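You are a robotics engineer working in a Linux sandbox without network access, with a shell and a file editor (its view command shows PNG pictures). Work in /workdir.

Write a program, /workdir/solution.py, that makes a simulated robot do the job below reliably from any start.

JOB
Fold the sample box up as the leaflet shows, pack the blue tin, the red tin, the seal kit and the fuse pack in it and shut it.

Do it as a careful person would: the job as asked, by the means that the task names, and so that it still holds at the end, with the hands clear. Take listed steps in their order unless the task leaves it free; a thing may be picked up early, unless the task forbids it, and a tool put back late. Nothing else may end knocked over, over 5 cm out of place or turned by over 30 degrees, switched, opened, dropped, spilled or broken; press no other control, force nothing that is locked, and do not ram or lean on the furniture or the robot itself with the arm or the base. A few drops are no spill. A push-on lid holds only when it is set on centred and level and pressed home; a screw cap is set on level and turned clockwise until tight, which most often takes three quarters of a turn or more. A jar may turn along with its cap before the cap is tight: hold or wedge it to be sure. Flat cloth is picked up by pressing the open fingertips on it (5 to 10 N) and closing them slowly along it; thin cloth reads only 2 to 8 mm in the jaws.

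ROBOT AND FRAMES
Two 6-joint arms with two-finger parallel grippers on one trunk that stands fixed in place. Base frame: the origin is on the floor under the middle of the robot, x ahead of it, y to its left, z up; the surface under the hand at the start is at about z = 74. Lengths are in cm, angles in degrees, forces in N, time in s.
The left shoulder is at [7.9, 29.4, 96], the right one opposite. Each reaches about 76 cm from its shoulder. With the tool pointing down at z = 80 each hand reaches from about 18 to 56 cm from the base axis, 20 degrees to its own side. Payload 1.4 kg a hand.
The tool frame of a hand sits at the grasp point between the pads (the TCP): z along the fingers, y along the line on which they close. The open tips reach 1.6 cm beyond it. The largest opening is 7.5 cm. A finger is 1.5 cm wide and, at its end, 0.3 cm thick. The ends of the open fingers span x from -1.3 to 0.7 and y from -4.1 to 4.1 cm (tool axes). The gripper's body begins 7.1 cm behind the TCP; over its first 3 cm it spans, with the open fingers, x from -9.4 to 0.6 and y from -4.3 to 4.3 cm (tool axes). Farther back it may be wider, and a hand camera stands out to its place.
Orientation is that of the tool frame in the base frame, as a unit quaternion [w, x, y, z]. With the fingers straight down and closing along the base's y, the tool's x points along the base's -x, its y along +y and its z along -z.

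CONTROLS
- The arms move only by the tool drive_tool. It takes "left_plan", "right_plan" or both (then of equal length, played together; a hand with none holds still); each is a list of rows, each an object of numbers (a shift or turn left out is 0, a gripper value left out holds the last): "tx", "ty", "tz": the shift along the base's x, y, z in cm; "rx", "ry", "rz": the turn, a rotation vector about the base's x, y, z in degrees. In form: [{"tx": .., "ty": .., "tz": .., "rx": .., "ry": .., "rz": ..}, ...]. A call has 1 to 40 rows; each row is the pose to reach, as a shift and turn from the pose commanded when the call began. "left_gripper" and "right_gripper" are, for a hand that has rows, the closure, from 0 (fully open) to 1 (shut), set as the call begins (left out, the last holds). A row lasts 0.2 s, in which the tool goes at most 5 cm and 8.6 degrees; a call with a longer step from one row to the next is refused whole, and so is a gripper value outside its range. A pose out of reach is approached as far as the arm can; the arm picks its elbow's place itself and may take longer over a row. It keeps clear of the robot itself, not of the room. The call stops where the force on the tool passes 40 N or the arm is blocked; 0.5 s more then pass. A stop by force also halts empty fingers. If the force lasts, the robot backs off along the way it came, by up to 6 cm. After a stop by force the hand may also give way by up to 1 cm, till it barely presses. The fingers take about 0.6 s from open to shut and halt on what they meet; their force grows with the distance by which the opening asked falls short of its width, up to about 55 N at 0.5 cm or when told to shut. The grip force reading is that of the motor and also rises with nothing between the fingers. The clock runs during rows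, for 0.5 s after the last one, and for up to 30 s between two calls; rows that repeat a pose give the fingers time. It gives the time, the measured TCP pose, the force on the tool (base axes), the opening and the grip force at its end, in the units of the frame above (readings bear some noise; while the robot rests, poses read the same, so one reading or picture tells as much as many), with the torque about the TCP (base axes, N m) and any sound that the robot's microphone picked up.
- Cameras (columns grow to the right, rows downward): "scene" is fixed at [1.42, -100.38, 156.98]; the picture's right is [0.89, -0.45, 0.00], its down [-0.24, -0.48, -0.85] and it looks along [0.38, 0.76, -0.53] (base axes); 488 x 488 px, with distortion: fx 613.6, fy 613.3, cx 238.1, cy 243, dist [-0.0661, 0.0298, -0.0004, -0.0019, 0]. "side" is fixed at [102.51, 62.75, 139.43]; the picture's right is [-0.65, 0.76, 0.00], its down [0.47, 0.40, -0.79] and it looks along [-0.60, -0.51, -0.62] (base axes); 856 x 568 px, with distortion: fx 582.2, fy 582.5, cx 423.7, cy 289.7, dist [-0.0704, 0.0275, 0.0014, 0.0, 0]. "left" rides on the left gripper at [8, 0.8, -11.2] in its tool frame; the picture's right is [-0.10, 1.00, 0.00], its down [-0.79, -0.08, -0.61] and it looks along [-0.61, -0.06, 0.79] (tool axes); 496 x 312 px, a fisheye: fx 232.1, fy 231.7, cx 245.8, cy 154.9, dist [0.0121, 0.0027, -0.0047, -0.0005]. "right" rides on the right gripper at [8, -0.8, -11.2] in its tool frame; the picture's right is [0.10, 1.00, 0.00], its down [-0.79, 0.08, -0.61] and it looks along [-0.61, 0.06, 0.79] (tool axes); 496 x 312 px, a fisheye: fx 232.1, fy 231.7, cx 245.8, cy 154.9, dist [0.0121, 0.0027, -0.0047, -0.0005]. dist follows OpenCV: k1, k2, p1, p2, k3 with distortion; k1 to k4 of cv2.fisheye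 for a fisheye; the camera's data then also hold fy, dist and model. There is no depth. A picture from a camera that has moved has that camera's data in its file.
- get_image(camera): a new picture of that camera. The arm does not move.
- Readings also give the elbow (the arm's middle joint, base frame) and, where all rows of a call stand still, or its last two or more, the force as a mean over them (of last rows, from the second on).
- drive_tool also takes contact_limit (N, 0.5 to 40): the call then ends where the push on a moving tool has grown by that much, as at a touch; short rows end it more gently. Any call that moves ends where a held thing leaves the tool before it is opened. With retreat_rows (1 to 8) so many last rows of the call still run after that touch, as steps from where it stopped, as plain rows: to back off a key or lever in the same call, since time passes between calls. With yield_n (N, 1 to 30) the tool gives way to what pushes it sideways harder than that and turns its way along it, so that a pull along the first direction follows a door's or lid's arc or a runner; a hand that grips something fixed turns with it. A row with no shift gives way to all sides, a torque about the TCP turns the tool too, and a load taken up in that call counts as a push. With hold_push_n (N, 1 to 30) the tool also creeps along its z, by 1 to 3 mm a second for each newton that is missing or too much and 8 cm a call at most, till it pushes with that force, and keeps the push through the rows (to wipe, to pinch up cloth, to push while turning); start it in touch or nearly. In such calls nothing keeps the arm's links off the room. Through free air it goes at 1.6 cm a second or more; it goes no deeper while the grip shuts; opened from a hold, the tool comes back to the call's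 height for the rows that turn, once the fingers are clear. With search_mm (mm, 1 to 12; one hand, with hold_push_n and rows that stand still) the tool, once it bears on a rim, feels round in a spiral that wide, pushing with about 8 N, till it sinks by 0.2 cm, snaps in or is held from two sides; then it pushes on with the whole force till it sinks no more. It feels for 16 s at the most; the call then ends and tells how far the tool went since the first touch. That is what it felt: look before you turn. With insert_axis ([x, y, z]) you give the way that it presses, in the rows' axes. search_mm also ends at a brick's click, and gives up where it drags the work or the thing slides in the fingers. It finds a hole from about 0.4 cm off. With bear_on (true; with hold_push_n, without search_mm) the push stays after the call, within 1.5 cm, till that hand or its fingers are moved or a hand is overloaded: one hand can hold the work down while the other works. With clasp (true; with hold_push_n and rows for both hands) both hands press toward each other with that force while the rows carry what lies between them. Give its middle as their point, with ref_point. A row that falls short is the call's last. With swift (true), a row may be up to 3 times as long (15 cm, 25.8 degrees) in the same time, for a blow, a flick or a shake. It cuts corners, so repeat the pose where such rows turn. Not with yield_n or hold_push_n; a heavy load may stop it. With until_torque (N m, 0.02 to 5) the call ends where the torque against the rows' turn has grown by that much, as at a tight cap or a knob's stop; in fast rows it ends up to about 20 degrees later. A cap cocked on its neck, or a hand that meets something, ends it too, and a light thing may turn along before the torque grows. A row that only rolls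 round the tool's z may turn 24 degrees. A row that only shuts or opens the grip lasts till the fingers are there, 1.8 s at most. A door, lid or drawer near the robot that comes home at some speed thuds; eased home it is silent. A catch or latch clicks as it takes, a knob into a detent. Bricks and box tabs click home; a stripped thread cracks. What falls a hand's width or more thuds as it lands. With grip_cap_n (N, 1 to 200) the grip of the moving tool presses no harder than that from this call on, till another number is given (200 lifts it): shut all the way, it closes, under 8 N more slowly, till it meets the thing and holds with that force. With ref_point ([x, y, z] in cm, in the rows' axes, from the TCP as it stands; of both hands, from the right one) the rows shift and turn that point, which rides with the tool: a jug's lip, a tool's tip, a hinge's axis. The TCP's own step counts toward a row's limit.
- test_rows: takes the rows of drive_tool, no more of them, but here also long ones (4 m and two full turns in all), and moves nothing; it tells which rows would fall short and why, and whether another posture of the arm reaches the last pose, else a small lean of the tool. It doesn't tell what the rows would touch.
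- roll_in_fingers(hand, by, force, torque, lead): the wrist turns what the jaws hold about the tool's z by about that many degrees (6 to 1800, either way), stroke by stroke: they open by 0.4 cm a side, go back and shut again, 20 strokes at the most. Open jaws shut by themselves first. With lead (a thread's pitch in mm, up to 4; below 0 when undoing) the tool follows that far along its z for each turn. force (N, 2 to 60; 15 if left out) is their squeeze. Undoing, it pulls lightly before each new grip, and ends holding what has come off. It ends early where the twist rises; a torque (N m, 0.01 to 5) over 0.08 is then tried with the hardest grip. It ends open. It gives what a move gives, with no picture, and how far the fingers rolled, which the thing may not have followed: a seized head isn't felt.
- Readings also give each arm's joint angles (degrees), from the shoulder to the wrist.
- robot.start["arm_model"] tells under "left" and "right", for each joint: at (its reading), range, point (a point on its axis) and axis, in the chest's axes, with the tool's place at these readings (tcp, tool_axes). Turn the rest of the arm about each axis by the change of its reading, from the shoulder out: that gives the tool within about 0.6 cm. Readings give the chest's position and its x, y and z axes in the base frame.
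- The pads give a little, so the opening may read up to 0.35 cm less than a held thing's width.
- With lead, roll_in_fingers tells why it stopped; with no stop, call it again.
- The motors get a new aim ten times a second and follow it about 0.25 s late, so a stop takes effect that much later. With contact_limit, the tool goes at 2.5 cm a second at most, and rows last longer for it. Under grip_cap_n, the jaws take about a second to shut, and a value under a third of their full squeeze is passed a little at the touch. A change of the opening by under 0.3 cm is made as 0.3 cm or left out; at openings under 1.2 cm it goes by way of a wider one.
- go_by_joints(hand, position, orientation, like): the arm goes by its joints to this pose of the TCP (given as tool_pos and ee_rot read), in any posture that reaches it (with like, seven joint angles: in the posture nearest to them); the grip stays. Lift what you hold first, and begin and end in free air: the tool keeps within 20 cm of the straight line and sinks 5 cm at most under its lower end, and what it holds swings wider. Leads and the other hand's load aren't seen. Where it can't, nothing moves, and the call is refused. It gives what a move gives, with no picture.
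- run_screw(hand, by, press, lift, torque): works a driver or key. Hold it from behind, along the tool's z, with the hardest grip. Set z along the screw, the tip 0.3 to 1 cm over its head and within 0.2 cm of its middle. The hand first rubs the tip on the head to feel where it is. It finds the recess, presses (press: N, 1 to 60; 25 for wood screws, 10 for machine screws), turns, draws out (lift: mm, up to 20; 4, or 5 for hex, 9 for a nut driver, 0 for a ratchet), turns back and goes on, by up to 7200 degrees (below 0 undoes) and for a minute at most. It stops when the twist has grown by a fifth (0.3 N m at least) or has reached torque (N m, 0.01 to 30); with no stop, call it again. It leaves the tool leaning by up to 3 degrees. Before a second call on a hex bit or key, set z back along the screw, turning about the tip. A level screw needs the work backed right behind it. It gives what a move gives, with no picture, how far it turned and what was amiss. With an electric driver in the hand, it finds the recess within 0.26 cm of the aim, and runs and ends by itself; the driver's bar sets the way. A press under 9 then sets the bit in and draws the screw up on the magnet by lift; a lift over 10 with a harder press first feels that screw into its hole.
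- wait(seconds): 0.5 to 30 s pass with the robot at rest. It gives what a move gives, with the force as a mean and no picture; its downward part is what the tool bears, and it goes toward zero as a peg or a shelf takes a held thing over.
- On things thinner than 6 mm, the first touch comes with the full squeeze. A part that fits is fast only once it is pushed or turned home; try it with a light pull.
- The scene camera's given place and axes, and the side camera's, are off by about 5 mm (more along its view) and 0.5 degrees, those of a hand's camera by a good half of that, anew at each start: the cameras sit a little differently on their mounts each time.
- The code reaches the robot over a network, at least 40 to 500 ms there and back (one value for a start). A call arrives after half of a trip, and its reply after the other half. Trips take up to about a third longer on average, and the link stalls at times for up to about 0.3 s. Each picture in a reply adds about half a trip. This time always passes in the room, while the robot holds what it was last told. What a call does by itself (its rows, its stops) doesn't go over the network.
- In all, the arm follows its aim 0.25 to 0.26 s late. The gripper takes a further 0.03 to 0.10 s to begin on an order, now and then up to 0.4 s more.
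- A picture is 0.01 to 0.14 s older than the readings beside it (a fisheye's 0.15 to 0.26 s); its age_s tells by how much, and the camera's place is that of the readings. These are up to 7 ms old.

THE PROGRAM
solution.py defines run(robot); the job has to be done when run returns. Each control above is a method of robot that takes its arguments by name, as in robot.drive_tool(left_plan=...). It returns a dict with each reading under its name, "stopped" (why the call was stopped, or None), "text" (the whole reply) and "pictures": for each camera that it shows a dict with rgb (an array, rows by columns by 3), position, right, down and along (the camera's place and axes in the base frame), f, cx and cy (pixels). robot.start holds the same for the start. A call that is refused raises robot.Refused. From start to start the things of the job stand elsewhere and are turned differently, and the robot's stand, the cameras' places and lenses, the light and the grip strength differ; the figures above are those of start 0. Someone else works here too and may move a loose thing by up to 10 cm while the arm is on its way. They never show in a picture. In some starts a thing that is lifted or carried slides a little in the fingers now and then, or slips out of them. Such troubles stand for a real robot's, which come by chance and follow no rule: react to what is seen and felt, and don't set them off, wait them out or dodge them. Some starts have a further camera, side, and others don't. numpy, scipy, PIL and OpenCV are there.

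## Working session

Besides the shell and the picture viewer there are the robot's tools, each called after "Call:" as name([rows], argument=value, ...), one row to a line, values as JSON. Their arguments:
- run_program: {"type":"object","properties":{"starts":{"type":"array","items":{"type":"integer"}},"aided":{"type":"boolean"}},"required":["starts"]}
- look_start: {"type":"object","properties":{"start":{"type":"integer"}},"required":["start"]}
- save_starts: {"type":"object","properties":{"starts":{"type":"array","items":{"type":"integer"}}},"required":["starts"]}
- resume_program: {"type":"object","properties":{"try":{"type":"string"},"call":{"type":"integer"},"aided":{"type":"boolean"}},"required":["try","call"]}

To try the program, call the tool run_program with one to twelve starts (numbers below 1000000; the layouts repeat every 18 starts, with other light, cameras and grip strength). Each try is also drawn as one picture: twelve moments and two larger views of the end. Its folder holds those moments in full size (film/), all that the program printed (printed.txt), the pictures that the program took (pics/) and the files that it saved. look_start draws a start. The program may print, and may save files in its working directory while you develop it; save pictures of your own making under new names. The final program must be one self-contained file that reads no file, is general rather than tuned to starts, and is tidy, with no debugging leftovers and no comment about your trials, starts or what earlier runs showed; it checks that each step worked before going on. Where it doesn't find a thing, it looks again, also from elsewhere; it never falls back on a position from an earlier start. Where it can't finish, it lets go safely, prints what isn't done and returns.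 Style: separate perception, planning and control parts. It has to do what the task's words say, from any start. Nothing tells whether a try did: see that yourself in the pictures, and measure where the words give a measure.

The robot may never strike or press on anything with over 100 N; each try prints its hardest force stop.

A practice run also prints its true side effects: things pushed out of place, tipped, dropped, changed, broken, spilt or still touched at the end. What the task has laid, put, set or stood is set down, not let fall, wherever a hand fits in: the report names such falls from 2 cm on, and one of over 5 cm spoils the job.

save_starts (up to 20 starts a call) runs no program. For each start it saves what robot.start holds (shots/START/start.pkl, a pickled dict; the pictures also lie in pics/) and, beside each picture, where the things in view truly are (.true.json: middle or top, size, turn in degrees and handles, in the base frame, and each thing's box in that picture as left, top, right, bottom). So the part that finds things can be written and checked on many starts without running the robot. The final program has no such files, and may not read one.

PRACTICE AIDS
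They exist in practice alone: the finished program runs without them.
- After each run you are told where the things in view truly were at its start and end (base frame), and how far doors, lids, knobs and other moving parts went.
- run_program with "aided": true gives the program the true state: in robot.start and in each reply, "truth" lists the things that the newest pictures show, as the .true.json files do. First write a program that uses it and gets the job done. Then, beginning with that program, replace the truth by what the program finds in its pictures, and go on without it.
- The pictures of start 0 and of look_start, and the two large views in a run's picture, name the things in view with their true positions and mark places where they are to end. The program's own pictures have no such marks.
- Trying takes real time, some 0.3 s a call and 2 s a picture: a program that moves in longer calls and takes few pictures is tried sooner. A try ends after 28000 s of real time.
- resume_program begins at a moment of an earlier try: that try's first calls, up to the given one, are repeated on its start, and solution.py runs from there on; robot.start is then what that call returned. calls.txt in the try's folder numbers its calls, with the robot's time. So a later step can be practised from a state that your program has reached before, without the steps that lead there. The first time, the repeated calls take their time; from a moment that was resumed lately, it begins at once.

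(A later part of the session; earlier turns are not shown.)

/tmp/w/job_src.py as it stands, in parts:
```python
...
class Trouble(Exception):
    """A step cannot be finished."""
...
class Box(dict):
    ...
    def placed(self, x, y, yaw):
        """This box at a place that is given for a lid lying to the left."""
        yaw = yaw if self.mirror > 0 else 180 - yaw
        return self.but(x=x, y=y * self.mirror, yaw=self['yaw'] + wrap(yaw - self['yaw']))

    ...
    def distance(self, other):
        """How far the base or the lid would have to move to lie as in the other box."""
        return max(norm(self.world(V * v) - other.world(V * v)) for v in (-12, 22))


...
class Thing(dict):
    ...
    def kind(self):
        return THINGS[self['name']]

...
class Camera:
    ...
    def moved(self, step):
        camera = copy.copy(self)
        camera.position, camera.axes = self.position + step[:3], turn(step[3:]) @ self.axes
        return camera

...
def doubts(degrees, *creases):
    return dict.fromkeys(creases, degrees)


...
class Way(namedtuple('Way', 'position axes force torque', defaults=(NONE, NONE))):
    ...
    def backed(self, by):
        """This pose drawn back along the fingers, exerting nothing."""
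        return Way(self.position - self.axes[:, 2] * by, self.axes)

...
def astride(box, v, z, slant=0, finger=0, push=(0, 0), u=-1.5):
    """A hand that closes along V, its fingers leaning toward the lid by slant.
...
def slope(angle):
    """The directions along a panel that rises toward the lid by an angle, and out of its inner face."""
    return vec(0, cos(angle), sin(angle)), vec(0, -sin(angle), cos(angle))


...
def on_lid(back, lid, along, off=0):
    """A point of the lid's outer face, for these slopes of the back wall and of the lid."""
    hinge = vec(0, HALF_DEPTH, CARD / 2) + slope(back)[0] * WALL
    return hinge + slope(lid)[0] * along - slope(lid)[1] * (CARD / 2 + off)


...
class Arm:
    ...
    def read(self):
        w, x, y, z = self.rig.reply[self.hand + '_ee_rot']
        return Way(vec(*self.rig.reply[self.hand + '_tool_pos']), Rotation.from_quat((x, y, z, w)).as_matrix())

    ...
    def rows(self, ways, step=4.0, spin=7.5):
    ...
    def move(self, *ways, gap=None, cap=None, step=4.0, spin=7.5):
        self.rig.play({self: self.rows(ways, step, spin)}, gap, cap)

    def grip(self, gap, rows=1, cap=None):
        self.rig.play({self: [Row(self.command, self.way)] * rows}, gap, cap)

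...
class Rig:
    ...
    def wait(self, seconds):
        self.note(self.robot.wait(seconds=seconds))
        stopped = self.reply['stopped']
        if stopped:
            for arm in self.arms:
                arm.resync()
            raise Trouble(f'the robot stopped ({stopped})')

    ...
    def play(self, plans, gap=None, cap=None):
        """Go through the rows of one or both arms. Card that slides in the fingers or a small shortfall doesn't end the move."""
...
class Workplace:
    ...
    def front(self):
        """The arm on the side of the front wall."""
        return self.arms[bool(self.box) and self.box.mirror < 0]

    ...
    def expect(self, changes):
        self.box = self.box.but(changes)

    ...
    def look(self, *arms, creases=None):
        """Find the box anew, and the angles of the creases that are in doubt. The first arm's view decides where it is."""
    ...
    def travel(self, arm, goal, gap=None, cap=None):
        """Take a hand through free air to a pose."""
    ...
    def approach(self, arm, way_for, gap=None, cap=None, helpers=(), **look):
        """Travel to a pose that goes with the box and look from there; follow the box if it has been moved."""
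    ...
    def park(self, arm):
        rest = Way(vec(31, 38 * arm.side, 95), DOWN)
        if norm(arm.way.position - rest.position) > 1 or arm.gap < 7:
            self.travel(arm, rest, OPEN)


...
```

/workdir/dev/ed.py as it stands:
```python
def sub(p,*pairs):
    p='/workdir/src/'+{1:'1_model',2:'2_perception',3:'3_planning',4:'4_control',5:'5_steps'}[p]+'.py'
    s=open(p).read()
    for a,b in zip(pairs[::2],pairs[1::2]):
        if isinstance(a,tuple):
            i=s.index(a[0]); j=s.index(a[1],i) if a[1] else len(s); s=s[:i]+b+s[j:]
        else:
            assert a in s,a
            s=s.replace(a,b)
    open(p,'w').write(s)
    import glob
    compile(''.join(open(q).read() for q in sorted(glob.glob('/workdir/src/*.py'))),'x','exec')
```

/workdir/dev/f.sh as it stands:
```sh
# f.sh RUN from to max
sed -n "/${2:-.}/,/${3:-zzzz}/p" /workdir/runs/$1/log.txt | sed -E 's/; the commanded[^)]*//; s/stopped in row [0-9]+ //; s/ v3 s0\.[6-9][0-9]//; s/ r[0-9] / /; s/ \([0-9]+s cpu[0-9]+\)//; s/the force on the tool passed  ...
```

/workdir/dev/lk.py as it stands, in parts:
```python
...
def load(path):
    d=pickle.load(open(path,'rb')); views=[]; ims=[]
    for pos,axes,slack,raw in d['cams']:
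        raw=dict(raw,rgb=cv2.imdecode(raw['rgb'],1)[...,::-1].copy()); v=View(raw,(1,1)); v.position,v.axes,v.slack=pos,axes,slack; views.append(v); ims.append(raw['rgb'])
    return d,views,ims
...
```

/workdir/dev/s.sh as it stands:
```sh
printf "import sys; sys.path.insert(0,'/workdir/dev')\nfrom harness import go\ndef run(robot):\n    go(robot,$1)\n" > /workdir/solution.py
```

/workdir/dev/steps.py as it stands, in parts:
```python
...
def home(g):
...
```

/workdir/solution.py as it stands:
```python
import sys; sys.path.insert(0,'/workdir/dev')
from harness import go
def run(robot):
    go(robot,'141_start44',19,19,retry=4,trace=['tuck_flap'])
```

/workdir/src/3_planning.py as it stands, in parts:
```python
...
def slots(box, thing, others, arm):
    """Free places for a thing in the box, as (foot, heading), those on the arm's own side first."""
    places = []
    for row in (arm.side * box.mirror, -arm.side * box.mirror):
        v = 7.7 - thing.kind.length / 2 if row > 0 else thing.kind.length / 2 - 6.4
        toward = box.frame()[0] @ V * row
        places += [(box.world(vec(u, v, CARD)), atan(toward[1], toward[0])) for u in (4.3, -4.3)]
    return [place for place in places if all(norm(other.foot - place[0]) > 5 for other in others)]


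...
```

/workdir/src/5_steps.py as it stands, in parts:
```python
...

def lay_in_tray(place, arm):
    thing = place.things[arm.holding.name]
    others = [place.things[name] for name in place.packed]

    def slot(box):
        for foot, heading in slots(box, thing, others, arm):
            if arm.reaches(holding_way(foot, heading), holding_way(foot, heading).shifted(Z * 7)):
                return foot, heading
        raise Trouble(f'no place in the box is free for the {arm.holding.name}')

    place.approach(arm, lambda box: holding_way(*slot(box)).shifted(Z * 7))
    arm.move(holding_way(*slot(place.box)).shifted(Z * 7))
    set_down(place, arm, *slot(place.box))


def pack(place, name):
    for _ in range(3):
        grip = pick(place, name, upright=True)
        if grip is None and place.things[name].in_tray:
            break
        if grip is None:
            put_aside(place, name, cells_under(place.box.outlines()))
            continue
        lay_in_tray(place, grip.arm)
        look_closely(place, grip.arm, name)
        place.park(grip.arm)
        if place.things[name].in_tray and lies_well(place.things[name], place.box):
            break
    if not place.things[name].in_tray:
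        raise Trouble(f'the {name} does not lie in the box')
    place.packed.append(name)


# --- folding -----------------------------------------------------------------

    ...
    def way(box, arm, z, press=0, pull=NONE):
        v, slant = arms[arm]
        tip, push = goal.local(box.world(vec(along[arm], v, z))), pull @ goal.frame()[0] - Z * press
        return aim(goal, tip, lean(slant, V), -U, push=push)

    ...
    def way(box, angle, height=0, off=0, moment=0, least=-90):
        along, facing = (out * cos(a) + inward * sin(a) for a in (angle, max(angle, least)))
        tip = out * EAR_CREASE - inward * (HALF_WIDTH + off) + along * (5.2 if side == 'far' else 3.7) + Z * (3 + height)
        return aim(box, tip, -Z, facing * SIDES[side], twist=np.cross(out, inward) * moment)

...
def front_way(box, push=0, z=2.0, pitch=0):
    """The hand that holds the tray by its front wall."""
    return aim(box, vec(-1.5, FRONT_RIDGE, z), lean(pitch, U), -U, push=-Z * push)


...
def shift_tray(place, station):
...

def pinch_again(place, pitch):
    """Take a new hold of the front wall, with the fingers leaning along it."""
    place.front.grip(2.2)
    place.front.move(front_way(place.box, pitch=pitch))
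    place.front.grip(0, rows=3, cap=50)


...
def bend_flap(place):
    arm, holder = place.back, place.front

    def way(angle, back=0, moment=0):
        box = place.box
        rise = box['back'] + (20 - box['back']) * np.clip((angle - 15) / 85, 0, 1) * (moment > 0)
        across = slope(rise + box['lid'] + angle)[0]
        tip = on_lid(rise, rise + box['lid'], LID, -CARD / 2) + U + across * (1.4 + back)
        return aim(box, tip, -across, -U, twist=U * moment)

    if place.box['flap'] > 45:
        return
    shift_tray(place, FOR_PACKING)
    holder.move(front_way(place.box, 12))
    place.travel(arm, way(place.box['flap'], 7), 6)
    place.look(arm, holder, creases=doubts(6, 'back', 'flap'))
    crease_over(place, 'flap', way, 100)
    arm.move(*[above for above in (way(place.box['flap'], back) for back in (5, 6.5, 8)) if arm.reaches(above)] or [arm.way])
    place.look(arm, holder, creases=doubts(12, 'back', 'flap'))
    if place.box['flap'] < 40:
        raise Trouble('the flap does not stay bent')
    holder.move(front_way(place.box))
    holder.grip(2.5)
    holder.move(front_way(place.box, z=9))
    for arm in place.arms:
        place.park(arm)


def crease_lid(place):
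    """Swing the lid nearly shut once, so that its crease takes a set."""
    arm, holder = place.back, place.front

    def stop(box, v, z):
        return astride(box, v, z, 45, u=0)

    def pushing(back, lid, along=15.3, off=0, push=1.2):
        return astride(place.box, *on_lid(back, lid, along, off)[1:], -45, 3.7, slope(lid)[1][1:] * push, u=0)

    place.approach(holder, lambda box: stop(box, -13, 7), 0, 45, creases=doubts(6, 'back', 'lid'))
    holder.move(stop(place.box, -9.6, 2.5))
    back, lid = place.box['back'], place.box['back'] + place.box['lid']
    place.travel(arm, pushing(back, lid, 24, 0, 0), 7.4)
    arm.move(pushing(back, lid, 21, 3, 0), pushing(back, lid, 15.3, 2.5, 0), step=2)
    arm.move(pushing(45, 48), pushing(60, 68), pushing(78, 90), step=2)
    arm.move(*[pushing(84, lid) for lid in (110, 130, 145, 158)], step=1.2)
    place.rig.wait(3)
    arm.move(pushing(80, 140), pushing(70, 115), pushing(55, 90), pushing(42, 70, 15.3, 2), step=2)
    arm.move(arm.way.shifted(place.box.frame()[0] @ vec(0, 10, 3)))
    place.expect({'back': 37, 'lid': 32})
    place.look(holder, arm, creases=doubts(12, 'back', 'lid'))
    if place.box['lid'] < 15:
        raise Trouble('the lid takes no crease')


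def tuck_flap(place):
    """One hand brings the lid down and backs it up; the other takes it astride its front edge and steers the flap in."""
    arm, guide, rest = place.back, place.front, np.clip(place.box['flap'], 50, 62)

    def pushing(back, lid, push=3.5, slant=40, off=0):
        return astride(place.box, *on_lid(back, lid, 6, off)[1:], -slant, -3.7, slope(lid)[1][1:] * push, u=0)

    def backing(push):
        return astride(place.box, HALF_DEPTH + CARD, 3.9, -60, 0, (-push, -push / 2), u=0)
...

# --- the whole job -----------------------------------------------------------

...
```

```bash
cd /workdir; cat > /tmp/e.py <<'E'
import sys; sys.path.insert(0,'/workdir/dev')
from ed import sub
sub(3,'thing.kind.length / 2 - 6.4','thing.kind.length / 2 - 5.8')
sub(5,('def tuck_flap','# --- the whole job'),'''def stop_way(box, v=-13, z=7):
    """Shut fingers before the front wall, where they keep the box from sliding."""
    return astride(box, v, z, 45, u=0)


def backing_way(box, push):
    """Shut fingers behind the back wall."""
    return astride(box, HALF_DEPTH + CARD, 3.9, -60, 0, (-push, -push / 2), u=0)


def pressing_way(box, lid, slant, push=(0, 0), along=15):
    """One finger on the lid, with the other beyond its front edge."""
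    return astride(box, *on_lid(90, lid, along)[1:], slant, 2.3, push, u=0)


def tuck_flap(place):
    """One hand brings the lid down and backs it up; the other takes it astride its front edge and steers the flap in."""
    arm, guide, rest = place.back, place.front, np.clip(place.box['flap'], 50, 62)

    def pushing(back, lid, push=3.5, slant=40, off=0):
        return astride(place.box, *on_lid(back, lid, 6, off)[1:], -slant, -3.7, slope(lid)[1][1:] * push, u=0)

    def force(flap):
        return 6 * np.clip((flap - rest) / (100 - rest), 0, 1)

    def tucking(lid, flap):
        along, inner = slope(lid + flap)
        tip = on_lid(90, lid, LID, -CARD / 2) + along * 3.2 - inner * CARD / 2
        slant = lid - 180 + np.degrees(np.arcsin((3.2 * sin(flap) + CARD / 2) / 4.6))
        return astride(place.box, *tip[1:], slant, -2.3, inner[1:] * force(flap) + (0, -1.5), u=0)

    def together(way, backing):
        place.rig.play({guide: guide.rows([way], 0.7, 4), arm: arm.rows([backing_way(place.box, backing)], 0.7)})

    place.approach(guide, lambda box: front_way(box, z=10), 0, 45)
    back, lid = place.box['back'], place.box['back'] + place.box['lid']
    place.travel(guide, stop_way(place.box))
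    guide.move(stop_way(place.box, -9.6, 2.5))
    place.travel(arm, pushing(back, lid, 0, 55, 6), 7.4)
    arm.move(pushing(back, lid, 0, 55, 2))
    arm.move(pushing(back, lid, 0, 55), pushing(60, 110, slant=48), pushing(75, 135), pushing(90, 151), step=1.5)
    guide.move(astride(place.box, -15, 7, 35, u=0), astride(place.box, -15, 16, 20, u=0), tucking(143, rest), gap=4.6)
    guide.move(tucking(157, rest), step=0.8)
    arm.move(arm.way.backed(4), backing_way(place.box, 0).backed(4), step=2)
    arm.grip(0, rows=4, cap=45)
    arm.move(backing_way(place.box, 0), backing_way(place.box, 2), step=1)
    for lid, flap in ((157, (rest + 88) / 2), (157, 88), (158, 102), (163, 102), (169, 100)):
        together(tucking(lid, flap), 2 + 1.15 * force(flap))
    together(pressing_way(place.box, 173, 18, (4, -5), 13.4), 7)
    together(pressing_way(place.box, 173, 5, (0, -4)), 3)


def press_lid(place):
    """Press the lid home. The pause between the two pushes frees a flap that has caught on what is packed."""
    arm, guide = place.back, place.front
    for seconds in (1, 8):
        guide.move(pressing_way(place.box, 173, 5), step=0.7)
        guide.move(pressing_way(place.box, 182, 0, (0, -15)), step=0.7)
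        place.rig.wait(seconds)
    arm.move(backing_way(place.box, 0).backed(0.5), backing_way(place.box, 0).backed(9), step=2)
    guide.move(pressing_way(place.box, 178, 0), pressing_way(place.box, 160, 5), step=1)
    guide.move(astride(place.box, -14, 12, 30, u=0))


def shut_lid(place):
    if place.box['back'] + place.box['lid'] < 165:
        tuck_flap(place)
    else:
        place.approach(place.front, lambda box: pressing_way(box, 155, 5), 4.6)
        place.travel(place.back, backing_way(place.box, 0).backed(6), 0, 45)
        place.back.move(backing_way(place.box, 0), backing_way(place.box, 2), step=1)
    press_lid(place)
    place.expect({'back': 88, 'lid': 93, 'flap': 86, 'far wing': 88, 'near wing': 88})
    place.look(place.front, place.back, creases=doubts(12, 'back', 'lid'))
    for arm in place.arms:
        place.park(arm)
    if place.box['back'] + place.box['lid'] < 165:
        place.expect({'back': 50, 'lid': 45, 'flap': 57})
    if place.box['back'] + place.box['lid'] < 178:
        raise Trouble('the lid does not stay shut')


''','''    def stop(box, v, z):
        return astride(box, v, z, 45, u=0)

''','','''    place.approach(holder, lambda box: stop(box, -13, 7), 0, 45, creases=doubts(6, 'back', 'lid'))
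    holder.move(stop(place.box, -9.6, 2.5))
''','''    place.approach(holder, lambda box: front_way(box, z=10), 0, 45, creases=doubts(6, 'back', 'lid'))
    place.travel(holder, stop_way(place.box))
    holder.move(stop_way(place.box, -9.6, 2.5))
''')
s=open('/workdir/src/5_steps.py').read()
i=s.index('def stop_way'); j=s.index('def backing_way'); blk=s[i:j]; s=s[:i]+s[j:]
k=s.index('def crease_lid'); s=s[:k]+blk+s[k:]
open('/workdir/src/5_steps.py','w').write(s)
E
python3 /tmp/e.py; sh dev/s.sh "'141_start46',18,19,retry=4,trace=['tuck_flap','press_lid','together']"
```

```text
(no output)
```

Call:
resume_program(try="141_start46", call=668, aided=true)

```text
start 46: the program ran to its end; ended at 1080 s after 57 calls; force stops 0; side effects: none; picture: runs/149_start46/film.png
truly, at the start (base frame, cm): sample box middle [41.3, 8.3, 74.1], turned -13.0 degrees; blue tin middle [40.3, -35.4, 74.9], turned -154.0 degrees; sample box inside top [41.3, 8.4, 74.3], turned -13.0 degrees; red tin middle [51.5, -21.9, 74.9], turned 151.0 degrees; seal kit middle [36.4, 56.6, 74.9], turned 165.0 degrees; fuse pack middle [27.2, 46.9, 74.9], turned -54.0 degrees; sample box left back ear middle [32.1, 22.3, 74.1], turned to 0.0 degrees (shut 90.0, open 0.0); sample box left lid wing middle [35.7, 33.2, 74.1], turned to 0.0 degrees (shut 90.0, open 0.0); sample box left side middle [29.5, 11.0, 74.1], turned to 0.0 degrees (shut 90.0, open 0.0); sample box back wall middle [43.9, 19.6, 74.1], turned to -0.0 degrees (shut 90.0, open 0.0); sample box left front ear middle [26.8, -0.4, 74.1], turned to -0.0 degrees (shut 90.0, open 0.0); sample box inner wall middle [37.4, -8.4, 74.1], turned to 0.0 degrees (shut 90.0, open 0.0); sample box wall top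 middle [38.0, -5.8, 74.1], turned to -0.0 degrees (shut 90.0, open 0.0); sample box lid middle [46.4, 30.4, 74.1], turned to 0.0 degrees (shut 90.0, open 0.0); sample box front wall middle [38.7, -3.1, 74.1], turned to -0.0 degrees (shut 90.0, open 0.0); sample box right back ear middle [55.7, 16.8, 74.1], turned to 0.0 degrees (shut 90.0, open 0.0)
truly, at the end (base frame, cm): sample box middle [38.7, -5.3, 74.1], turned 4.0 degrees; blue tin middle [43.2, -9.4, 75.2], turned 46.0 degrees; sample box inside top [38.7, -5.1, 74.3], turned 4.0 degrees; red tin middle [34.8, -9.8, 75.2], turned -25.0 degrees; seal kit middle [42.7, -1.1, 75.2], turned 94.0 degrees; fuse pack middle [34.1, -1.2, 75.2], turned -86.0 degrees; sample box wall top middle [39.3, -14.1, 79.1], turned to 80.9 degrees (shut 90.0, open 0.0); sample box front wall middle [39.3, -14.5, 76.6], turned to 89.5 degrees (shut 90.0, open 0.0); sample box inner wall middle [39.3, -13.8, 76.7], turned to 98.2 degrees (shut 90.0, open 0.0); sample box lid flap middle [39.3, -13.3, 76.4], turned to 85.6 degrees (shut 90.0, open 0.0); sample box left side middle [29.0, -6.0, 76.6], turned to 89.6 degrees (shut 90.0, open 0.0); sample box left lid wing middle [29.4, -5.5, 76.8], turned to 88.5 degrees (shut 90.0, open 0.0); sample box lid middle [38.6, -4.6, 78.7], turned to 94.3 degrees (shut 90.0, open 0.0); sample box back wall middle [38.0, 3.9, 76.6], turned to 87.9 degrees (shut 90.0, open 0.0); sample box left back ear middle [31.2, 3.0, 76.6], turned to 89.4 degrees (shut 90.0, open 0.0); sample box right side middle [48.3, -4.6, 76.6], turned to 89.6 degrees (shut 90.0, open 0.0)
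truly, parts that move: sample box left back ear turns from 90 (shut) to 0 (open) degrees: 0 at the start, -54.2 to 160.4 on the way, 89.4 at the end; sample box left lid wing turns from 90 (shut) to 0 (open) degrees: 0 at the start, 0 to 154.1 on the way, 88.5 at the end; sample box left side turns from 90 (shut) to 0 (open) degrees: 0 at the start, 0 to 153.5 on the way, 89.6 at the end; sample box back wall turns from 90 (shut) to 0 (open) degrees: -0 at the start, -3.3 to 90.5 on the way, 87.9 at the end; sample box left front ear turns from 90 (shut) to 0 (open) degrees: -0 at the start, -54.2 to 160.8 on the way, 89.6 at the end; sample box inner wall turns from 90 (shut) to 0 (open) degrees: 0 at the start, 0 to 108.3 on the way, 98.2 at the end; sample box wall top turns from 90 (shut) to 0 (open) degrees: -0 at the start, -0.2 to 98.2 on the way, 80.9 at the end; sample box lid turns from 90 (shut) to 0 (open) degrees: 0 at the start, -1.4 to 94.3 on the way, 94.3 at the end
```

```bash
cd /workdir; sh dev/f.sh 149_start46 . zzz 40 160; grep -h "== ck18" runs/141_start40/log.txt runs/141_start53/log.txt runs/139_start42/log.txt | cut -c1-30
```

```text
 look 673 e(0.2,0.8,-0) at(38.6,-4.7,3) back 22/28 lid 14/7
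 look 687 e(0.7,1.4,-0) at(38.6,-4.7,3) back 37/28 lid 34/31
== ck19 n687 t1012 crease the lid (38.6,-4.7,3) f90 t81 i98 back 28 lid 31 flap 56 fs 89 ffe 90 fbe 84 fw 90 ns 89 nfe 90 nbe 83 nw 88
 look 690 v1 s0.76 e(0.3,0.7,-0) at(38.6,-4.7,3)
 693 r [0.1 -10.5 2.7] d[0.4 -0.3 0.2] F[-2 2 -2] g0.00 back 28 lid 31 flap 56
 696 l [-0.2 18.7 4.8] d[0.1 0.2 -0.2] F[-5 -1 3] g7.49 back 40 lid 31 flap 56
 697 l [-0.5 6.9 5.1] d[-0.3 0.6 -0.7] F[2 -3 -2] g7.49 back 90 lid 66 flap 56
 698 r [-0.2 -6.3 14.3] d[0 0.1 -0.3] F[9 3 2] g4.55 back 90 lid 68 flap 56
 699 r [-0.3 -8.2 10.4] d[-0 0.1 -0.4] F[-8 -2 0] g4.55 back 90 lid 68 flap 56
 700 l [0.2 11.7 6.1] d[0.2 -0.3 0.2] F[0 0 -2] g7.49 back 90 lid 68 flap 56
 701 l [0.1 11.7 6 ] d[0.1 -0.2 0.1] F[0 0 0] g0.00 back 90 lid 68 flap 56
 702 l [-0 8.8 3.8] d[0 0.1 -0.1] F[0 -2 0] g0.00 back 90 lid 68 flap 59
 703 r [-0.4 -7.4 10 ] d[-0 -0.2 -0.3] F[0 0 -2] g4.55 back 90 lid 68 flap 72
 704 r [-0.4 -6.3 9.8] d[-0.1 0.2 -0.1] F[1 3 -2] g4.59 back 90 lid 68 flap 93
 705 r [-0.4 -5.2 9.6] d[-0.1 0.6 0.3] F[-1 4 -2] g4.59 back 88 lid 69 flap 114
 706 r [-0.4 -5 8.6] d[0 1 0.6] F[-1 2 -3] g4.55 back 87 lid 72 flap 118
 707 r [-0.4 -5.2 7.3] d[0.1 1.2 0.8] F[-1 2 -2] g4.55 back 87 lid 77 flap 119
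 708 r [-0.4 -5.9 5.7] d[0.1 0.7 -0.4] F[0 1 -2] g4.62 back 88 lid 86 flap 109
 709 r [-0.3 -8.4 6.2] d[0.1 -0.3 -0.7] F[9 2 0] g4.55 back 88 lid 87 flap 92
 710 r [-0.5 -8.4 6.5] d[-0 -0.3 -0.4] F[-7 -1 2] g4.55 back 88 lid 87 flap 92
 711 r [-0.5 -8.5 4.6] d[-0 -0.4 -0.1] F[5 4 -13] g4.55 back 89 lid 94 flap 86
 712 r [-0.5 -8.5 4.6] d[-0 -0.3 -0.1] F[2 3 -13] g4.55 back 89 lid 94 flap 86
 713 r [-0.6 -8.3 6.5] d[-0.1 -0.2 -0.3] F[4 1 2] g4.55 back 88 lid 94 flap 86
 714 r [-0.5 -8.9 4.6] d[-0.1 -0.7 -0.1] F[4 3 -14] g4.55 back 88 lid 94 flap 86
 715 r [-0.5 -8.9 4.6] d[-0.1 -0.7 -0.1] F[3 2 -14] g4.55 back 88 lid 94 flap 86
 716 l [-0.1 17.1 8.1] d[-0 -0.1 -0.3] F[1 1 2] g0.00 back 88 lid 94 flap 86
 717 r [-0.5 -7.3 9.8] d[-0.1 -0.1 -0.4] F[2 1 1] g4.55 back 88 lid 94 flap 86
 718 r [-0.4 -14.1 12.1] d[0.2 -0.1 0.1] F[-4 0 1] g4.55 back 88 lid 94 flap 86
 look 721 e(0.5,0.8,0) at(38.7,-5.3,4) back 87/88 lid 102/94
== ck20 n725 t1080 shut the lid (38.7,-5.3,4) f90 t81 i98 back 88 lid 94 flap 86 fs 90 ffe 90 fbe 89 fw 90 ns 90 nfe 90 nbe 89 nw 88
== ck18 n598 t962 (26s cpu1) p
== ck18 n626 t1107 (41s cpu4) 
== ck18 n691 t1028 (40s cpu5) 
```

```bash
cd /workdir; sh dev/s.sh "'141_start46',20,20,retry=4,trace=['shut_lid','press_lid'],pre='attempt(place,job.STEPS[19])'"
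```

```text
(no output)
```

Call:
resume_program(try="141_start46", call=715, aided=true)

```text
start 46: the program ran to its end; ended at 1106 s after 22 calls; force stops 0; side effects: none; picture: runs/150_start46/film.png
truly, at the start (base frame, cm): sample box middle [41.3, 8.3, 74.1], turned -13.0 degrees; blue tin middle [40.3, -35.4, 74.9], turned -154.0 degrees; sample box inside top [41.3, 8.4, 74.3], turned -13.0 degrees; red tin middle [51.5, -21.9, 74.9], turned 151.0 degrees; seal kit middle [36.4, 56.6, 74.9], turned 165.0 degrees; fuse pack middle [27.2, 46.9, 74.9], turned -54.0 degrees; sample box left back ear middle [32.1, 22.3, 74.1], turned to 0.0 degrees (shut 90.0, open 0.0); sample box left lid wing middle [35.7, 33.2, 74.1], turned to 0.0 degrees (shut 90.0, open 0.0); sample box left side middle [29.5, 11.0, 74.1], turned to 0.0 degrees (shut 90.0, open 0.0); sample box back wall middle [43.9, 19.6, 74.1], turned to -0.0 degrees (shut 90.0, open 0.0); sample box left front ear middle [26.8, -0.4, 74.1], turned to -0.0 degrees (shut 90.0, open 0.0); sample box inner wall middle [37.4, -8.4, 74.1], turned to 0.0 degrees (shut 90.0, open 0.0); sample box wall top middle [38.0, -5.8, 74.1], turned to -0.0 degrees (shut 90.0, open 0.0); sample box lid middle [46.4, 30.4, 74.1], turned to 0.0 degrees (shut 90.0, open 0.0); sample box front wall middle [38.7, -3.1, 74.1], turned to -0.0 degrees (shut 90.0, open 0.0); sample box right back ear middle [55.7, 16.8, 74.1], turned to 0.0 degrees (shut 90.0, open 0.0)
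truly, at the end (base frame, cm): sample box middle [38.6, -5.9, 74.1], turned 3.0 degrees; blue tin middle [43.1, -9.9, 75.2], turned 45.0 degrees; sample box wall top middle [39.1, -14.7, 79.1], turned to 80.9 degrees (shut 90.0, open 0.0); sample box front wall middle [39.2, -15.0, 76.6], turned to 89.5 degrees (shut 90.0, open 0.0); sample box inner wall middle [39.1, -14.3, 76.7], turned to 98.2 degrees (shut 90.0, open 0.0); sample box lid flap middle [39.1, -13.9, 76.4], turned to 86.7 degrees (shut 90.0, open 0.0); sample box left side middle [29.0, -6.5, 76.6], turned to 89.5 degrees (shut 90.0, open 0.0); sample box left lid wing middle [29.4, -6.1, 76.8], turned to 88.5 degrees (shut 90.0, open 0.0); sample box lid middle [38.6, -5.3, 78.7], turned to 93.3 degrees (shut 90.0, open 0.0); sample box back wall middle [38.1, 3.3, 76.6], turned to 88.9 degrees (shut 90.0, open 0.0); sample box right lid wing middle [47.8, -5.0, 76.8], turned to 89.5 degrees (shut 90.0, open 0.0); sample box right side middle [48.3, -5.3, 76.6], turned to 89.5 degrees (shut 90.0, open 0.0); sample box right back ear middle [45.0, 3.4, 76.6], turned to 89.5 degrees (shut 90.0, open 0.0)
truly, parts that move: sample box left back ear turns from 90 (shut) to 0 (open) degrees: 0 at the start, 0 to 90 on the way, 89.5 at the end; sample box left lid wing turns from 90 (shut) to 0 (open) degrees: 0 at the start, 0 to 88.5 on the way, 88.5 at the end; sample box left side turns from 90 (shut) to 0 (open) degrees: 0 at the start, 0 to 89.5 on the way, 89.5 at the end; sample box back wall turns from 90 (shut) to 0 (open) degrees: -0 at the start, -0 to 90.5 on the way, 88.9 at the end; sample box left front ear turns from 90 (shut) to 0 (open) degrees: -0 at the start, -0 to -0 on the way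, -0 at the end; sample box inner wall turns from 90 (shut) to 0 (open) degrees: 0 at the start, 0 to 98.2 on the way, 98.2 at the end; sample box wall top turns from 90 (shut) to 0 (open) degrees: -0 at the start, -0 to 80.9 on the way, 80.9 at the end; sample box lid turns from 90 (shut) to 0 (open) degrees: 0 at the start, 0 to 93.3 on the way, 93.3 at the end
```

```bash
cd /workdir; sh dev/f.sh 150_start46 . zzz 40 160; sh dev/s.sh "'141_start40',18,19,retry=4,trace=['press_lid','together']"
```

```text
 721 l [-0.2 8.9 3.8] d[-0.1 0 -0.1] F[6 -3 -2] g0.00 back 89 lid 88 flap 92
 722 r [0.2 -8.5 7.1] d[0.1 -0.1 0.2] F[3 0 -3] g4.55 back 89 lid 88 flap 92
 723 r [-0.1 -8.9 4.6] d[-0.1 -0.3 -0.1] F[2 1 -14] g4.55 back 89 lid 93 flap 87
 724 r [-0.1 -8.9 4.6] d[-0.1 -0.3 -0.1] F[2 3 -13] g4.55 back 89 lid 93 flap 87
 725 r [0 -8.5 6.5] d[-0 -0.1 -0.3] F[-2 0 1] g4.55 back 89 lid 93 flap 87
 726 r [-0.1 -9.3 4.7] d[-0.1 -0.7 -0 ] F[4 3 -14] g4.55 back 89 lid 93 flap 87
 727 r [-0 -9.3 4.7] d[-0.1 -0.7 -0 ] F[3 2 -14] g4.55 back 89 lid 93 flap 87
 728 l [-0.3 16.7 8.1] d[-0 -0.1 -0.3] F[1 2 1] g0.00 back 89 lid 93 flap 87
 729 r [-0.1 -7.7 9.8] d[-0.1 -0.1 -0.3] F[7 2 1] g4.55 back 89 lid 93 flap 87
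 730 r [0.3 -14.4 12 ] d[0.2 0 0 ] F[-3 0 0] g4.55 back 89 lid 93 flap 87
 look 733 e(0.5,0.9,-0) at(38.6,-5.9,3) back 92/89 lid 101/93
```

Call:
resume_program(try="141_start40", call=598, aided=true)

```text
start 40: the program ran to its end; ended at 1068 s after 57 calls; force stops 0; side effects: none; picture: runs/151_start40/film.png
truly, at the start (base frame, cm): sample box middle [40.9, 2.1, 74.1], turned 169.0 degrees; blue tin middle [56.0, -26.7, 74.9], turned 159.0 degrees; sample box inside top [40.8, 2.0, 74.3], turned 169.0 degrees; red tin middle [28.3, -38.5, 74.9], turned 125.0 degrees; seal kit middle [50.0, 26.9, 74.9], turned 166.0 degrees; fuse pack middle [29.4, 35.8, 74.9], turned 44.0 degrees; sample box right lid wing middle [25.5, -18.3, 74.1], turned to 0.0 degrees (shut 90.0, open 0.0); sample box right back ear middle [26.8, -6.9, 74.1], turned to 0.0 degrees (shut 90.0, open 0.0); sample box back wall middle [38.6, -9.3, 74.1], turned to -0.0 degrees (shut 90.0, open 0.0); sample box lid middle [36.5, -20.2, 74.1], turned to 0.0 degrees (shut 90.0, open 0.0); sample box right front ear middle [31.2, 16.0, 74.1], turned to -0.0 degrees (shut 90.0, open 0.0); sample box right side middle [29.0, 4.5, 74.1], turned to 0.0 degrees (shut 90.0, open 0.0); sample box front wall middle [43.1, 13.6, 74.1], turned to -0.0 degrees (shut 90.0, open 0.0); sample box wall top middle [43.6, 16.3, 74.1], turned to -0.0 degrees (shut 90.0, open 0.0); sample box lid flap middle [34.4, -30.6, 74.1], turned to 0.0 degrees (shut 90.0, open 0.0); sample box inner wall middle [44.2, 19.0, 74.1], turned to 0.0 degrees (shut 90.0, open 0.0)
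truly, at the end (base frame, cm): sample box middle [38.6, 5.8, 74.1], turned 177.0 degrees; red tin middle [34.1, 0.7, 75.2], turned -73.0 degrees; seal kit middle [43.0, 8.3, 75.2], turned 87.0 degrees; fuse pack middle [34.5, 9.7, 75.2], turned -93.0 degrees; sample box wall top middle [39.1, 14.6, 79.1], turned to 82.4 degrees (shut 90.0, open 0.0); sample box front wall middle [39.1, 15.0, 76.6], turned to 89.5 degrees (shut 90.0, open 0.0); sample box inner wall middle [39.0, 14.3, 76.7], turned to 96.7 degrees (shut 90.0, open 0.0); sample box lid flap middle [39.0, 13.8, 76.4], turned to 85.1 degrees (shut 90.0, open 0.0); sample box right side middle [28.9, 6.3, 76.6], turned to 89.6 degrees (shut 90.0, open 0.0); sample box right lid wing middle [29.3, 5.8, 76.8], turned to 87.9 degrees (shut 90.0, open 0.0); sample box lid middle [38.5, 5.1, 78.7], turned to 94.6 degrees (shut 90.0, open 0.0); sample box back wall middle [38.1, -3.5, 76.6], turned to 87.5 degrees (shut 90.0, open 0.0); sample box right back ear middle [31.2, -2.7, 76.6], turned to 89.4 degrees (shut 90.0, open 0.0); sample box left side middle [48.2, 5.3, 76.6], turned to 89.6 degrees (shut 90.0, open 0.0); sample box left lid wing middle [47.7, 4.8, 76.8], turned to 91.0 degrees (shut 90.0, open 0.0)
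truly, parts that move: sample box right lid wing turns from 90 (shut) to 0 (open) degrees: 0 at the start, 0 to 150.5 on the way, 87.9 at the end; sample box right back ear turns from 90 (shut) to 0 (open) degrees: 0 at the start, -42.9 to 160.4 on the way, 89.4 at the end; sample box back wall turns from 90 (shut) to 0 (open) degrees: -0 at the start, -2.1 to 90.5 on the way, 87.5 at the end; sample box lid turns from 90 (shut) to 0 (open) degrees: 0 at the start, -1.4 to 94.7 on the way, 94.6 at the end; sample box right front ear turns from 90 (shut) to 0 (open) degrees: -0 at the start, -43 to 160.2 on the way, 89.6 at the end; sample box right side turns from 90 (shut) to 0 (open) degrees: 0 at the start, 0 to 150.3 on the way, 89.6 at the end; sample box front wall turns from 90 (shut) to 0 (open) degrees: -0 at the start, -1.8 to 90.6 on the way, 89.5 at the end; sample box wall top turns from 90 (shut) to 0 (open) degrees: -0 at the start, -0.1 to 98.5 on the way, 82.4 at the end
```

```bash
cd /workdir; sh dev/f.sh 151_start40 . zzz 40 160
```

```text
 look 603 e(-0.0,0.3,0) at(38.5,5.2,177) back 29/30 lid 8/7
 look 617 e(0.3,0.2,-0) at(38.5,5.2,177) back 38/30 lid 35/32
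== ck19 n617 t994 crease the lid (38.5,5.2,177) f90 t82 i97 back 30 lid 32 flap 56 fs 89 ffe 90 fbe 85 fw 91 ns 89 nfe 90 nbe 84 nw 87
 633 l [-0.1 -7.1 9.8] d[-0.2 -0 -0.5] F[-6 -2 0] g4.65 back 89 lid 70 flap 70
 634 l [-0.2 -6.1 9.8] d[-0.2 0.3 -0.1] F[-5 2 -1] g4.65 back 89 lid 68 flap 89
 635 l [-0.2 -5 9.6] d[-0.2 0.7 0.3] F[8 4 -2] g4.65 back 88 lid 69 flap 109
 636 l [-0.1 -5 8.5] d[-0.2 0.9 0.5] F[-1 2 -3] g4.65 back 88 lid 73 flap 113
 637 l [-0.2 -5.3 7.2] d[-0.2 1 0.7] F[4 3 -2] g4.65 back 88 lid 78 flap 113
 638 l [-0.2 -5.9 5.8] d[-0.2 0.6 -0.3] F[2 2 -2] g4.65 back 88 lid 86 flap 95
 639 l [-0.1 -7.8 6.1] d[-0 -0.2 -0.7] F[3 1 -1] g4.62 back 87 lid 88 flap 90
 640 l [-0.3 -7.9 6.4] d[-0.3 -0.3 -0.4] F[0 1 1] g4.62 back 87 lid 88 flap 90
 641 l [-0.2 -8.3 4.7] d[-0.2 -0.5 0 ] F[4 2 -15] g4.62 back 88 lid 94 flap 85
 642 l [-0.2 -8.2 4.7] d[-0.2 -0.5 0 ] F[2 1 -15] g4.62 back 88 lid 94 flap 85
 643 l [-0.2 -7.8 6.5] d[-0.1 -0.3 -0.4] F[-6 -3 1] g4.62 back 88 lid 95 flap 85
 644 l [-0.3 -8.5 4.7] d[-0.2 -0.8 -0 ] F[1 1 -16] g4.62 back 88 lid 95 flap 85
 645 l [-0.3 -8.5 4.7] d[-0.2 -0.8 -0 ] F[1 1 -16] g4.62 back 88 lid 95 flap 85
 646 r [-0.3 17.8 8.1] d[-0.1 0.1 -0.3] F[1 2 3] g0.00 back 88 lid 95 flap 85
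 647 l [-0.2 -7 9.7] d[-0.2 -0.2 -0.4] F[0 0 1] g4.62 back 88 lid 95 flap 85
 648 l [0.1 -13.8 11.9] d[0.1 -0.2 -0.1] F[0 -1 1] g4.62 back 88 lid 95 flap 85
 look 651 e(0.6,0.6,-0) at(38.6,5.8,177) back 96/88 lid 99/95
== ck20 n655 t1068 shut the lid (38.6,5.8,177) f90 t82 i97 back 88 lid 95 flap 85 fs 90 ffe 90 fbe 89 fw 91 ns 90 nfe 90 nbe 89 nw 88
```

```bash
cd /workdir; grep -H "close False\|PRINT" runs/13[5-9]_*/log.txt runs/141_*/log.txt | cut -c6-170 | head -40; for r in runs/139_* runs/141_*; do python3 - $r <<'E'
import sys,pickle,glob,os
import numpy as np
r=sys.argv[1]; out=[]
for f in glob.glob(r+'/looks/*.pkl'):
    d=pickle.load(open(f,'rb')); b,a=d['before'],d['after']
    j=np.hypot(b['x']-a['x'],b['y']-a['y'])
    if j>3: out.append((d['n'][1],round(j,1)))
print(r[-7:],sorted(out),end='; ')
E
done
```

```text
139_start38/log.txt: close False fuse pack [47.5 43.7] e[0.2 0.5] -0
139_start41/log.txt:PRINT 85 raise the near side: a move was cut short (stopped in row 20 (right hand): the force on the tool passed its limit at 40 N (the readings 
139_start41/log.txt: close False seal kit [52.9 38 ] e[-0.9 0 ] 0
139_start41/log.txt: close False fuse pack [48 52.8] e[-1 -0.3] 2
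139_start43/log.txt:PRINT 577 pack the blue tin: a move was cut short (stopped in row 3 (right hand): the force on the tool passed its limit at 40 N (the readings ar
139_start48/log.txt:PRINT 531 pack the blue tin: the blue tin is out of reach (39.3,-5.0,4) front 90 top 82 inner 97 back 27 lid 6 flap 56 fs 89 ffe 90 fbe 82 fw 91 
139_start48/log.txt:PRINT 532 pack the blue tin: the blue tin is out of reach (39.3,-5.0,4) front 90 top 82 inner 97 back 27 lid 6 flap 56 fs 89 ffe 90 fbe 82 fw 91 
139_start48/log.txt:PRINT 533 pack the blue tin: the blue tin is out of reach (39.3,-5.0,4) front 90 top 82 inner 97 back 27 lid 6 flap 56 fs 89 ffe 90 fbe 82 fw 91 
139_start48/log.txt:PRINT 534 pack the blue tin: the blue tin is out of reach (39.3,-5.0,4) front 90 top 82 inner 97 back 27 lid 6 flap 56 fs 89 ffe 90 fbe 82 fw 91 
141_start45/log.txt: close False red tin [36.2 -36.9] e[-1 0.9] 0
141_start52/log.txt: close False blue tin [37.2 -45.4] e[-0.2 -0.2] 0
141_start52/log.txt: close False blue tin [34.5 -46.6] e[1.3 0.4] 0
141_start52/log.txt: close False seal kit [67.1 37.7] e[-5.2 -4.2] -3
141_start52/log.txt: close False seal kit [59.7 33.8] e[2.2 -0.3] -3
141_start52/log.txt: close False seal kit [57.7 33.2] e[4.2 0.3] 0
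141_start52/log.txt: close False seal kit [59.9 34.4] e[2 -0.9] 0
141_start52/log.txt:PRINT 582 pack the seal kit: the seal kit cannot be taken (39.5,-5.0,3) front 90 top 80 inner 99 back 32 lid 8 flap 55 fs 89 ffe 90 fbe 83 fw 91 
141_start52/log.txt: close False seal kit [62.8 35.4] e[-0.9 -1.9] -3
141_start52/log.txt: close False seal kit [57.4 32.9] e[4.5 0.6] -3
141_start52/log.txt: close False seal kit [60.1 34.6] e[1.8 -1.1] 0
141_start52/log.txt: close False seal kit [65.9 37 ] e[-4 -3.5] -6
141_start52/log.txt: close False seal kit [60.3 33.9] e[1.6 -0.4] -2
141_start52/log.txt:PRINT 602 pack the seal kit: the seal kit cannot be taken (39.5,-5.0,3) front 90 top 80 inner 99 back 32 lid 8 flap 55 fs 89 ffe 90 fbe 83 fw 91 
141_start52/log.txt: close False seal kit [66.8 37.9] e[-4.9 -4.4] -2
141_start52/log.txt: close False seal kit [57.6 31.9] e[4.3 1.6] -4
141_start52/log.txt: close False seal kit [60.1 34.6] e[1.8 -1.1] -2
141_start52/log.txt: close False seal kit [67.7 38 ] e[-5.8 -4.5] -3
141_start52/log.txt: close False seal kit [56.6 29.8] e[5.3 3.7] -14
141_start52/log.txt:PRINT 624 pack the seal kit: the seal kit cannot be taken (39.5,-5.0,3) front 90 top 80 inner 99 back 32 lid 8 flap 55 fs 89 ffe 90 fbe 83 fw 91 
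141_start52/log.txt: close False seal kit [62.9 35.4] e[-1 -1.9] -3
141_start52/log.txt:PRINT 637 pack the seal kit: a move was cut short (stopped in row 2 (left hand): the force on the tool passed its limit at 40 N (the readings are
141_start53/log.txt: close False blue tin [37.4 -32.1] e[0.5 0.7] 0
start37 []; start38 []; start41 [(96, np.float64(6.9))]; start42 []; start43 []; start48 []; start39 []; start40 []; start44 []; start45 []; start46 []; start47 []; start49 []; start50 []; start51 []; start52 []; start53 []; start66 []; 
```

```bash
cd /workdir; cat > /tmp/e.py <<'E'
import sys; sys.path.insert(0,'/workdir/dev')
from ed import sub
sub(5,'push=(0, 0), along=15):','push=(0, 0), along=14.7):','pressing_way(place.box, 182, 0, (0, -15))','pressing_way(place.box, 182, 0, (1, -15))',
'''    holder.move(front_way(place.box))
    holder.grip(2.5)
    holder.move(front_way(place.box, z=9))
    for arm in place.arms:
        place.park(arm)
''','''    leave_tray(place)
''','''def pinch_again(''','''def leave_tray(place):
    place.front.move(front_way(place.box))
    place.front.grip(2.5)
    place.front.move(front_way(place.box, z=9))
    for arm in place.arms:
        place.park(arm)


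def fetch_tray(place):
    """Bring the tray back within easy reach of both hands, if it has been moved."""
    if place.box.distance(place.box.placed(*FOR_PACKING)) > 4:
        shift_tray(place, FOR_PACKING)
        leave_tray(place)


def pinch_again(''','''def pack(place, name):
''','''def pack(place, name):
    fetch_tray(place)
''','''    place.approach(holder, lambda box: front_way(box, z=10), 0, 45, creases=doubts(6, 'back', 'lid'))
''','''    fetch_tray(place)
    place.approach(holder, lambda box: front_way(box, z=10), 0, 45, creases=doubts(6, 'back', 'lid'))
''','''    place.approach(guide, lambda box: front_way(box, z=10), 0, 45)
''','''    fetch_tray(place)
    place.approach(guide, lambda box: front_way(box, z=10), 0, 45)
''')
# order: folding, then packing, then shutting
p='/workdir/src/5_steps.py'; s=open(p).read()
i=s.index('def lay_in_tray'); j=s.index('# --- folding'); blk=s[i:j]; s=s[:i]+s[j:]
k=s.index('def stop_way'); s=s[:k]+'# --- packing and shutting ----------------------------------------------------\n\n'+blk+s[k:]
open(p,'w').write(s)
E
python3 /tmp/e.py; sh dev/s.sh "'141_start52',16,19,retry=4"
```

```text
(no output)
```

Call:
resume_program(try="141_start52", call=565, aided=true)

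```text
start 52: the program ran to its end; ended at 1023 s after 109 calls; force stops 0; side effects: none; picture: runs/152_start52/film.png
truly, at the start (base frame, cm): sample box middle [41.0, -14.6, 74.1], turned 1.0 degrees; blue tin middle [43.6, -42.5, 74.9], turned 35.0 degrees; sample box inside top [41.0, -14.4, 74.3], turned 1.0 degrees; red tin middle [46.3, -52.4, 74.9], turned -19.0 degrees; seal kit middle [61.9, 33.5, 74.9], turned -126.0 degrees; fuse pack middle [29.4, 23.5, 74.9], turned 168.0 degrees; sample box left lid wing middle [29.6, 8.4, 74.1], turned to 0.0 degrees (shut 90.0, open 0.0); sample box wall top middle [41.1, -29.0, 74.1], turned to -0.0 degrees (shut 90.0, open 0.0); sample box front wall middle [41.1, -26.2, 74.1], turned to -0.0 degrees (shut 90.0, open 0.0); sample box inner wall middle [41.1, -31.7, 74.1], turned to 0.0 degrees (shut 90.0, open 0.0); sample box left back ear middle [28.7, -3.1, 74.1], turned to 0.0 degrees (shut 90.0, open 0.0); sample box left front ear middle [29.0, -26.4, 74.1], turned to -0.0 degrees (shut 90.0, open 0.0); sample box lid middle [40.7, 8.2, 74.1], turned to 0.0 degrees (shut 90.0, open 0.0); sample box back wall middle [40.8, -2.9, 74.1], turned to -0.0 degrees (shut 90.0, open 0.0); sample box left side middle [28.8, -14.7, 74.1], turned to 0.0 degrees (shut 90.0, open 0.0); sample box right front ear middle [53.2, -26.2, 74.1], turned to -0.0 degrees (shut 90.0, open 0.0)
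truly, at the end (base frame, cm): sample box middle [39.5, -5.3, 74.1], turned 3.0 degrees; blue tin middle [43.8, -8.8, 75.2], turned -95.0 degrees; sample box inside top [39.5, -5.1, 74.3], turned 3.0 degrees; red tin middle [35.5, -9.1, 75.2], turned -151.0 degrees; seal kit middle [43.9, -0.8, 75.2], turned 93.0 degrees; fuse pack middle [35.1, -0.9, 75.2], turned 92.0 degrees; sample box wall top middle [39.9, -14.1, 79.1], turned to 80.5 degrees (shut 90.0, open 0.0); sample box front wall middle [39.9, -14.4, 76.6], turned to 89.5 degrees (shut 90.0, open 0.0); sample box inner wall middle [39.9, -13.7, 76.8], turned to 98.6 degrees (shut 90.0, open 0.0); sample box lid flap middle [39.9, -13.3, 76.4], turned to 86.9 degrees (shut 90.0, open 0.0); sample box left side middle [29.8, -5.7, 76.6], turned to 89.5 degrees (shut 90.0, open 0.0); sample box left lid wing middle [30.2, -5.3, 76.8], turned to 87.9 degrees (shut 90.0, open 0.0); sample box lid middle [39.5, -4.7, 78.7], turned to 93.1 degrees (shut 90.0, open 0.0); sample box back wall middle [39.1, 3.9, 76.6], turned to 89.1 degrees (shut 90.0, open 0.0); sample box left back ear middle [32.2, 3.3, 76.6], turned to 89.5 degrees (shut 90.0, open 0.0); sample box right back ear middle [46.0, 3.9, 76.6], turned to 89.5 degrees (shut 90.0, open 0.0)
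truly, parts that move: sample box left lid wing turns from 90 (shut) to 0 (open) degrees: 0 at the start, 0 to 87.9 on the way, 87.9 at the end; sample box wall top turns from 90 (shut) to 0 (open) degrees: -0 at the start, -0 to 80.5 on the way, 80.5 at the end; sample box front wall turns from 90 (shut) to 0 (open) degrees: -0 at the start, -0 to 89.5 on the way, 89.5 at the end; sample box inner wall turns from 90 (shut) to 0 (open) degrees: 0 at the start, 0 to 98.6 on the way, 98.6 at the end; sample box left back ear turns from 90 (shut) to 0 (open) degrees: 0 at the start, 0 to 90 on the way, 89.5 at the end; sample box left front ear turns from 90 (shut) to 0 (open) degrees: -0 at the start, -0 to 89.6 on the way, 89.6 at the end; sample box lid turns from 90 (shut) to 0 (open) degrees: 0 at the start, 0 to 93.1 on the way, 93.1 at the end; sample box back wall turns from 90 (shut) to 0 (open) degrees: -0 at the start, -0 to 90.5 on the way, 89.1 at the end
```

```bash
cd /workdir; sh dev/f.sh 152_start52 . zzz 40 130
```

```text
 pick seal kit None
 close True seal kit [59.8 34.2] e[2.1 -0.7] 0
 pick seal kit ('left', 234, 28, 4.46)
 set seal kit [50 40] e[2.4 -0.9] -1
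 close True seal kit [50.2 40.1] e[2.2 -1 ] -0
 pick seal kit ('left', 242, 0, 4.49)
 set seal kit [42.2 -0.6] e[1.6 0 ] -0
 close True seal kit [42.5 -0.6] e[1.3 0 ] -2
== ck17 n597 t886 pack the seal kit (39.5,-5.0,3) f90 t80 i99 back 32 lid 8 flap 55 fs 89 ffe 90 fbe 83 fw 91 ns 89 nfe 90 nbe 83 
 close True fuse pack [27.8 42 ] e[2.4 -0.9] -1
 pick fuse pack ('left', 213, 0, 3.91)
 set fuse pack [33.5 -0.8] e[1.6 0.2] -0
 close True fuse pack [33.6 -0.9] e[1.5 0.3] -2
== ck18 n617 t923 pack the fuse pack (39.5,-5.0,3) f90 t80 i99 back 32 lid 8 flap 55 fs 89 ffe 90 fbe 83 fw 91 ns 89 nfe 90 nbe 83
 look 622 e(1.0,-0.1,-1) at(39.5,-5.0,3) back 30/32 lid 10/8
 look 636 e(1.2,-0.3,-0) at(39.5,-5.0,3) back 39/32 lid 33/31
== ck19 n636 t954 crease the lid (39.5,-5.0,3) f90 t80 i99 back 32 lid 31 flap 54 fs 89 ffe 90 fbe 85 fw 91 ns 89 nfe 90 nbe 83 nw
 look 670 e(1.5,-0.0,0) at(39.5,-5.3,3) back 87/89 lid 99/93
== ck20 n674 t1023 shut the lid (39.5,-5.3,3) f90 t80 i99 back 89 lid 93 flap 87 fs 90 ffe 90 fbe 90 fw 91 ns 90 nfe 90 nbe 90 nw 
```

```bash
cd /workdir; cat > dev/build.sh <<'E'
python3 - <<'P'
import glob
s='\n\n\n'.join(open(p).read().strip('\n') for p in sorted(glob.glob('/workdir/src/*.py')))+'\n'
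compile(s,'x','exec'); open('/workdir/solution.py','w').write(s)
print(len(s.splitlines()),'lines; longest',max(map(len,s.splitlines())))
P
E
sh dev/build.sh; python3 -m pyflakes solution.py 2>&1 | head; python3 - <<'E'
import ast,re
s=open('/workdir/solution.py').read()
t=ast.parse(s)
names=[n.name for n in ast.walk(t) if isinstance(n,(ast.FunctionDef,ast.ClassDef))]+[x.id for n in t.body if isinstance(n,ast.Assign) for y in n.targets for x in ast.walk(y) if isinstance(x,ast.Name)]
print([n for n in names if len(re.findall(r'\b'+n+r'\b',s))<2])
E
```

```text
2190 lines; longest 141
python3.13: No module named pyflakes
['crease_moment', 'run']
```

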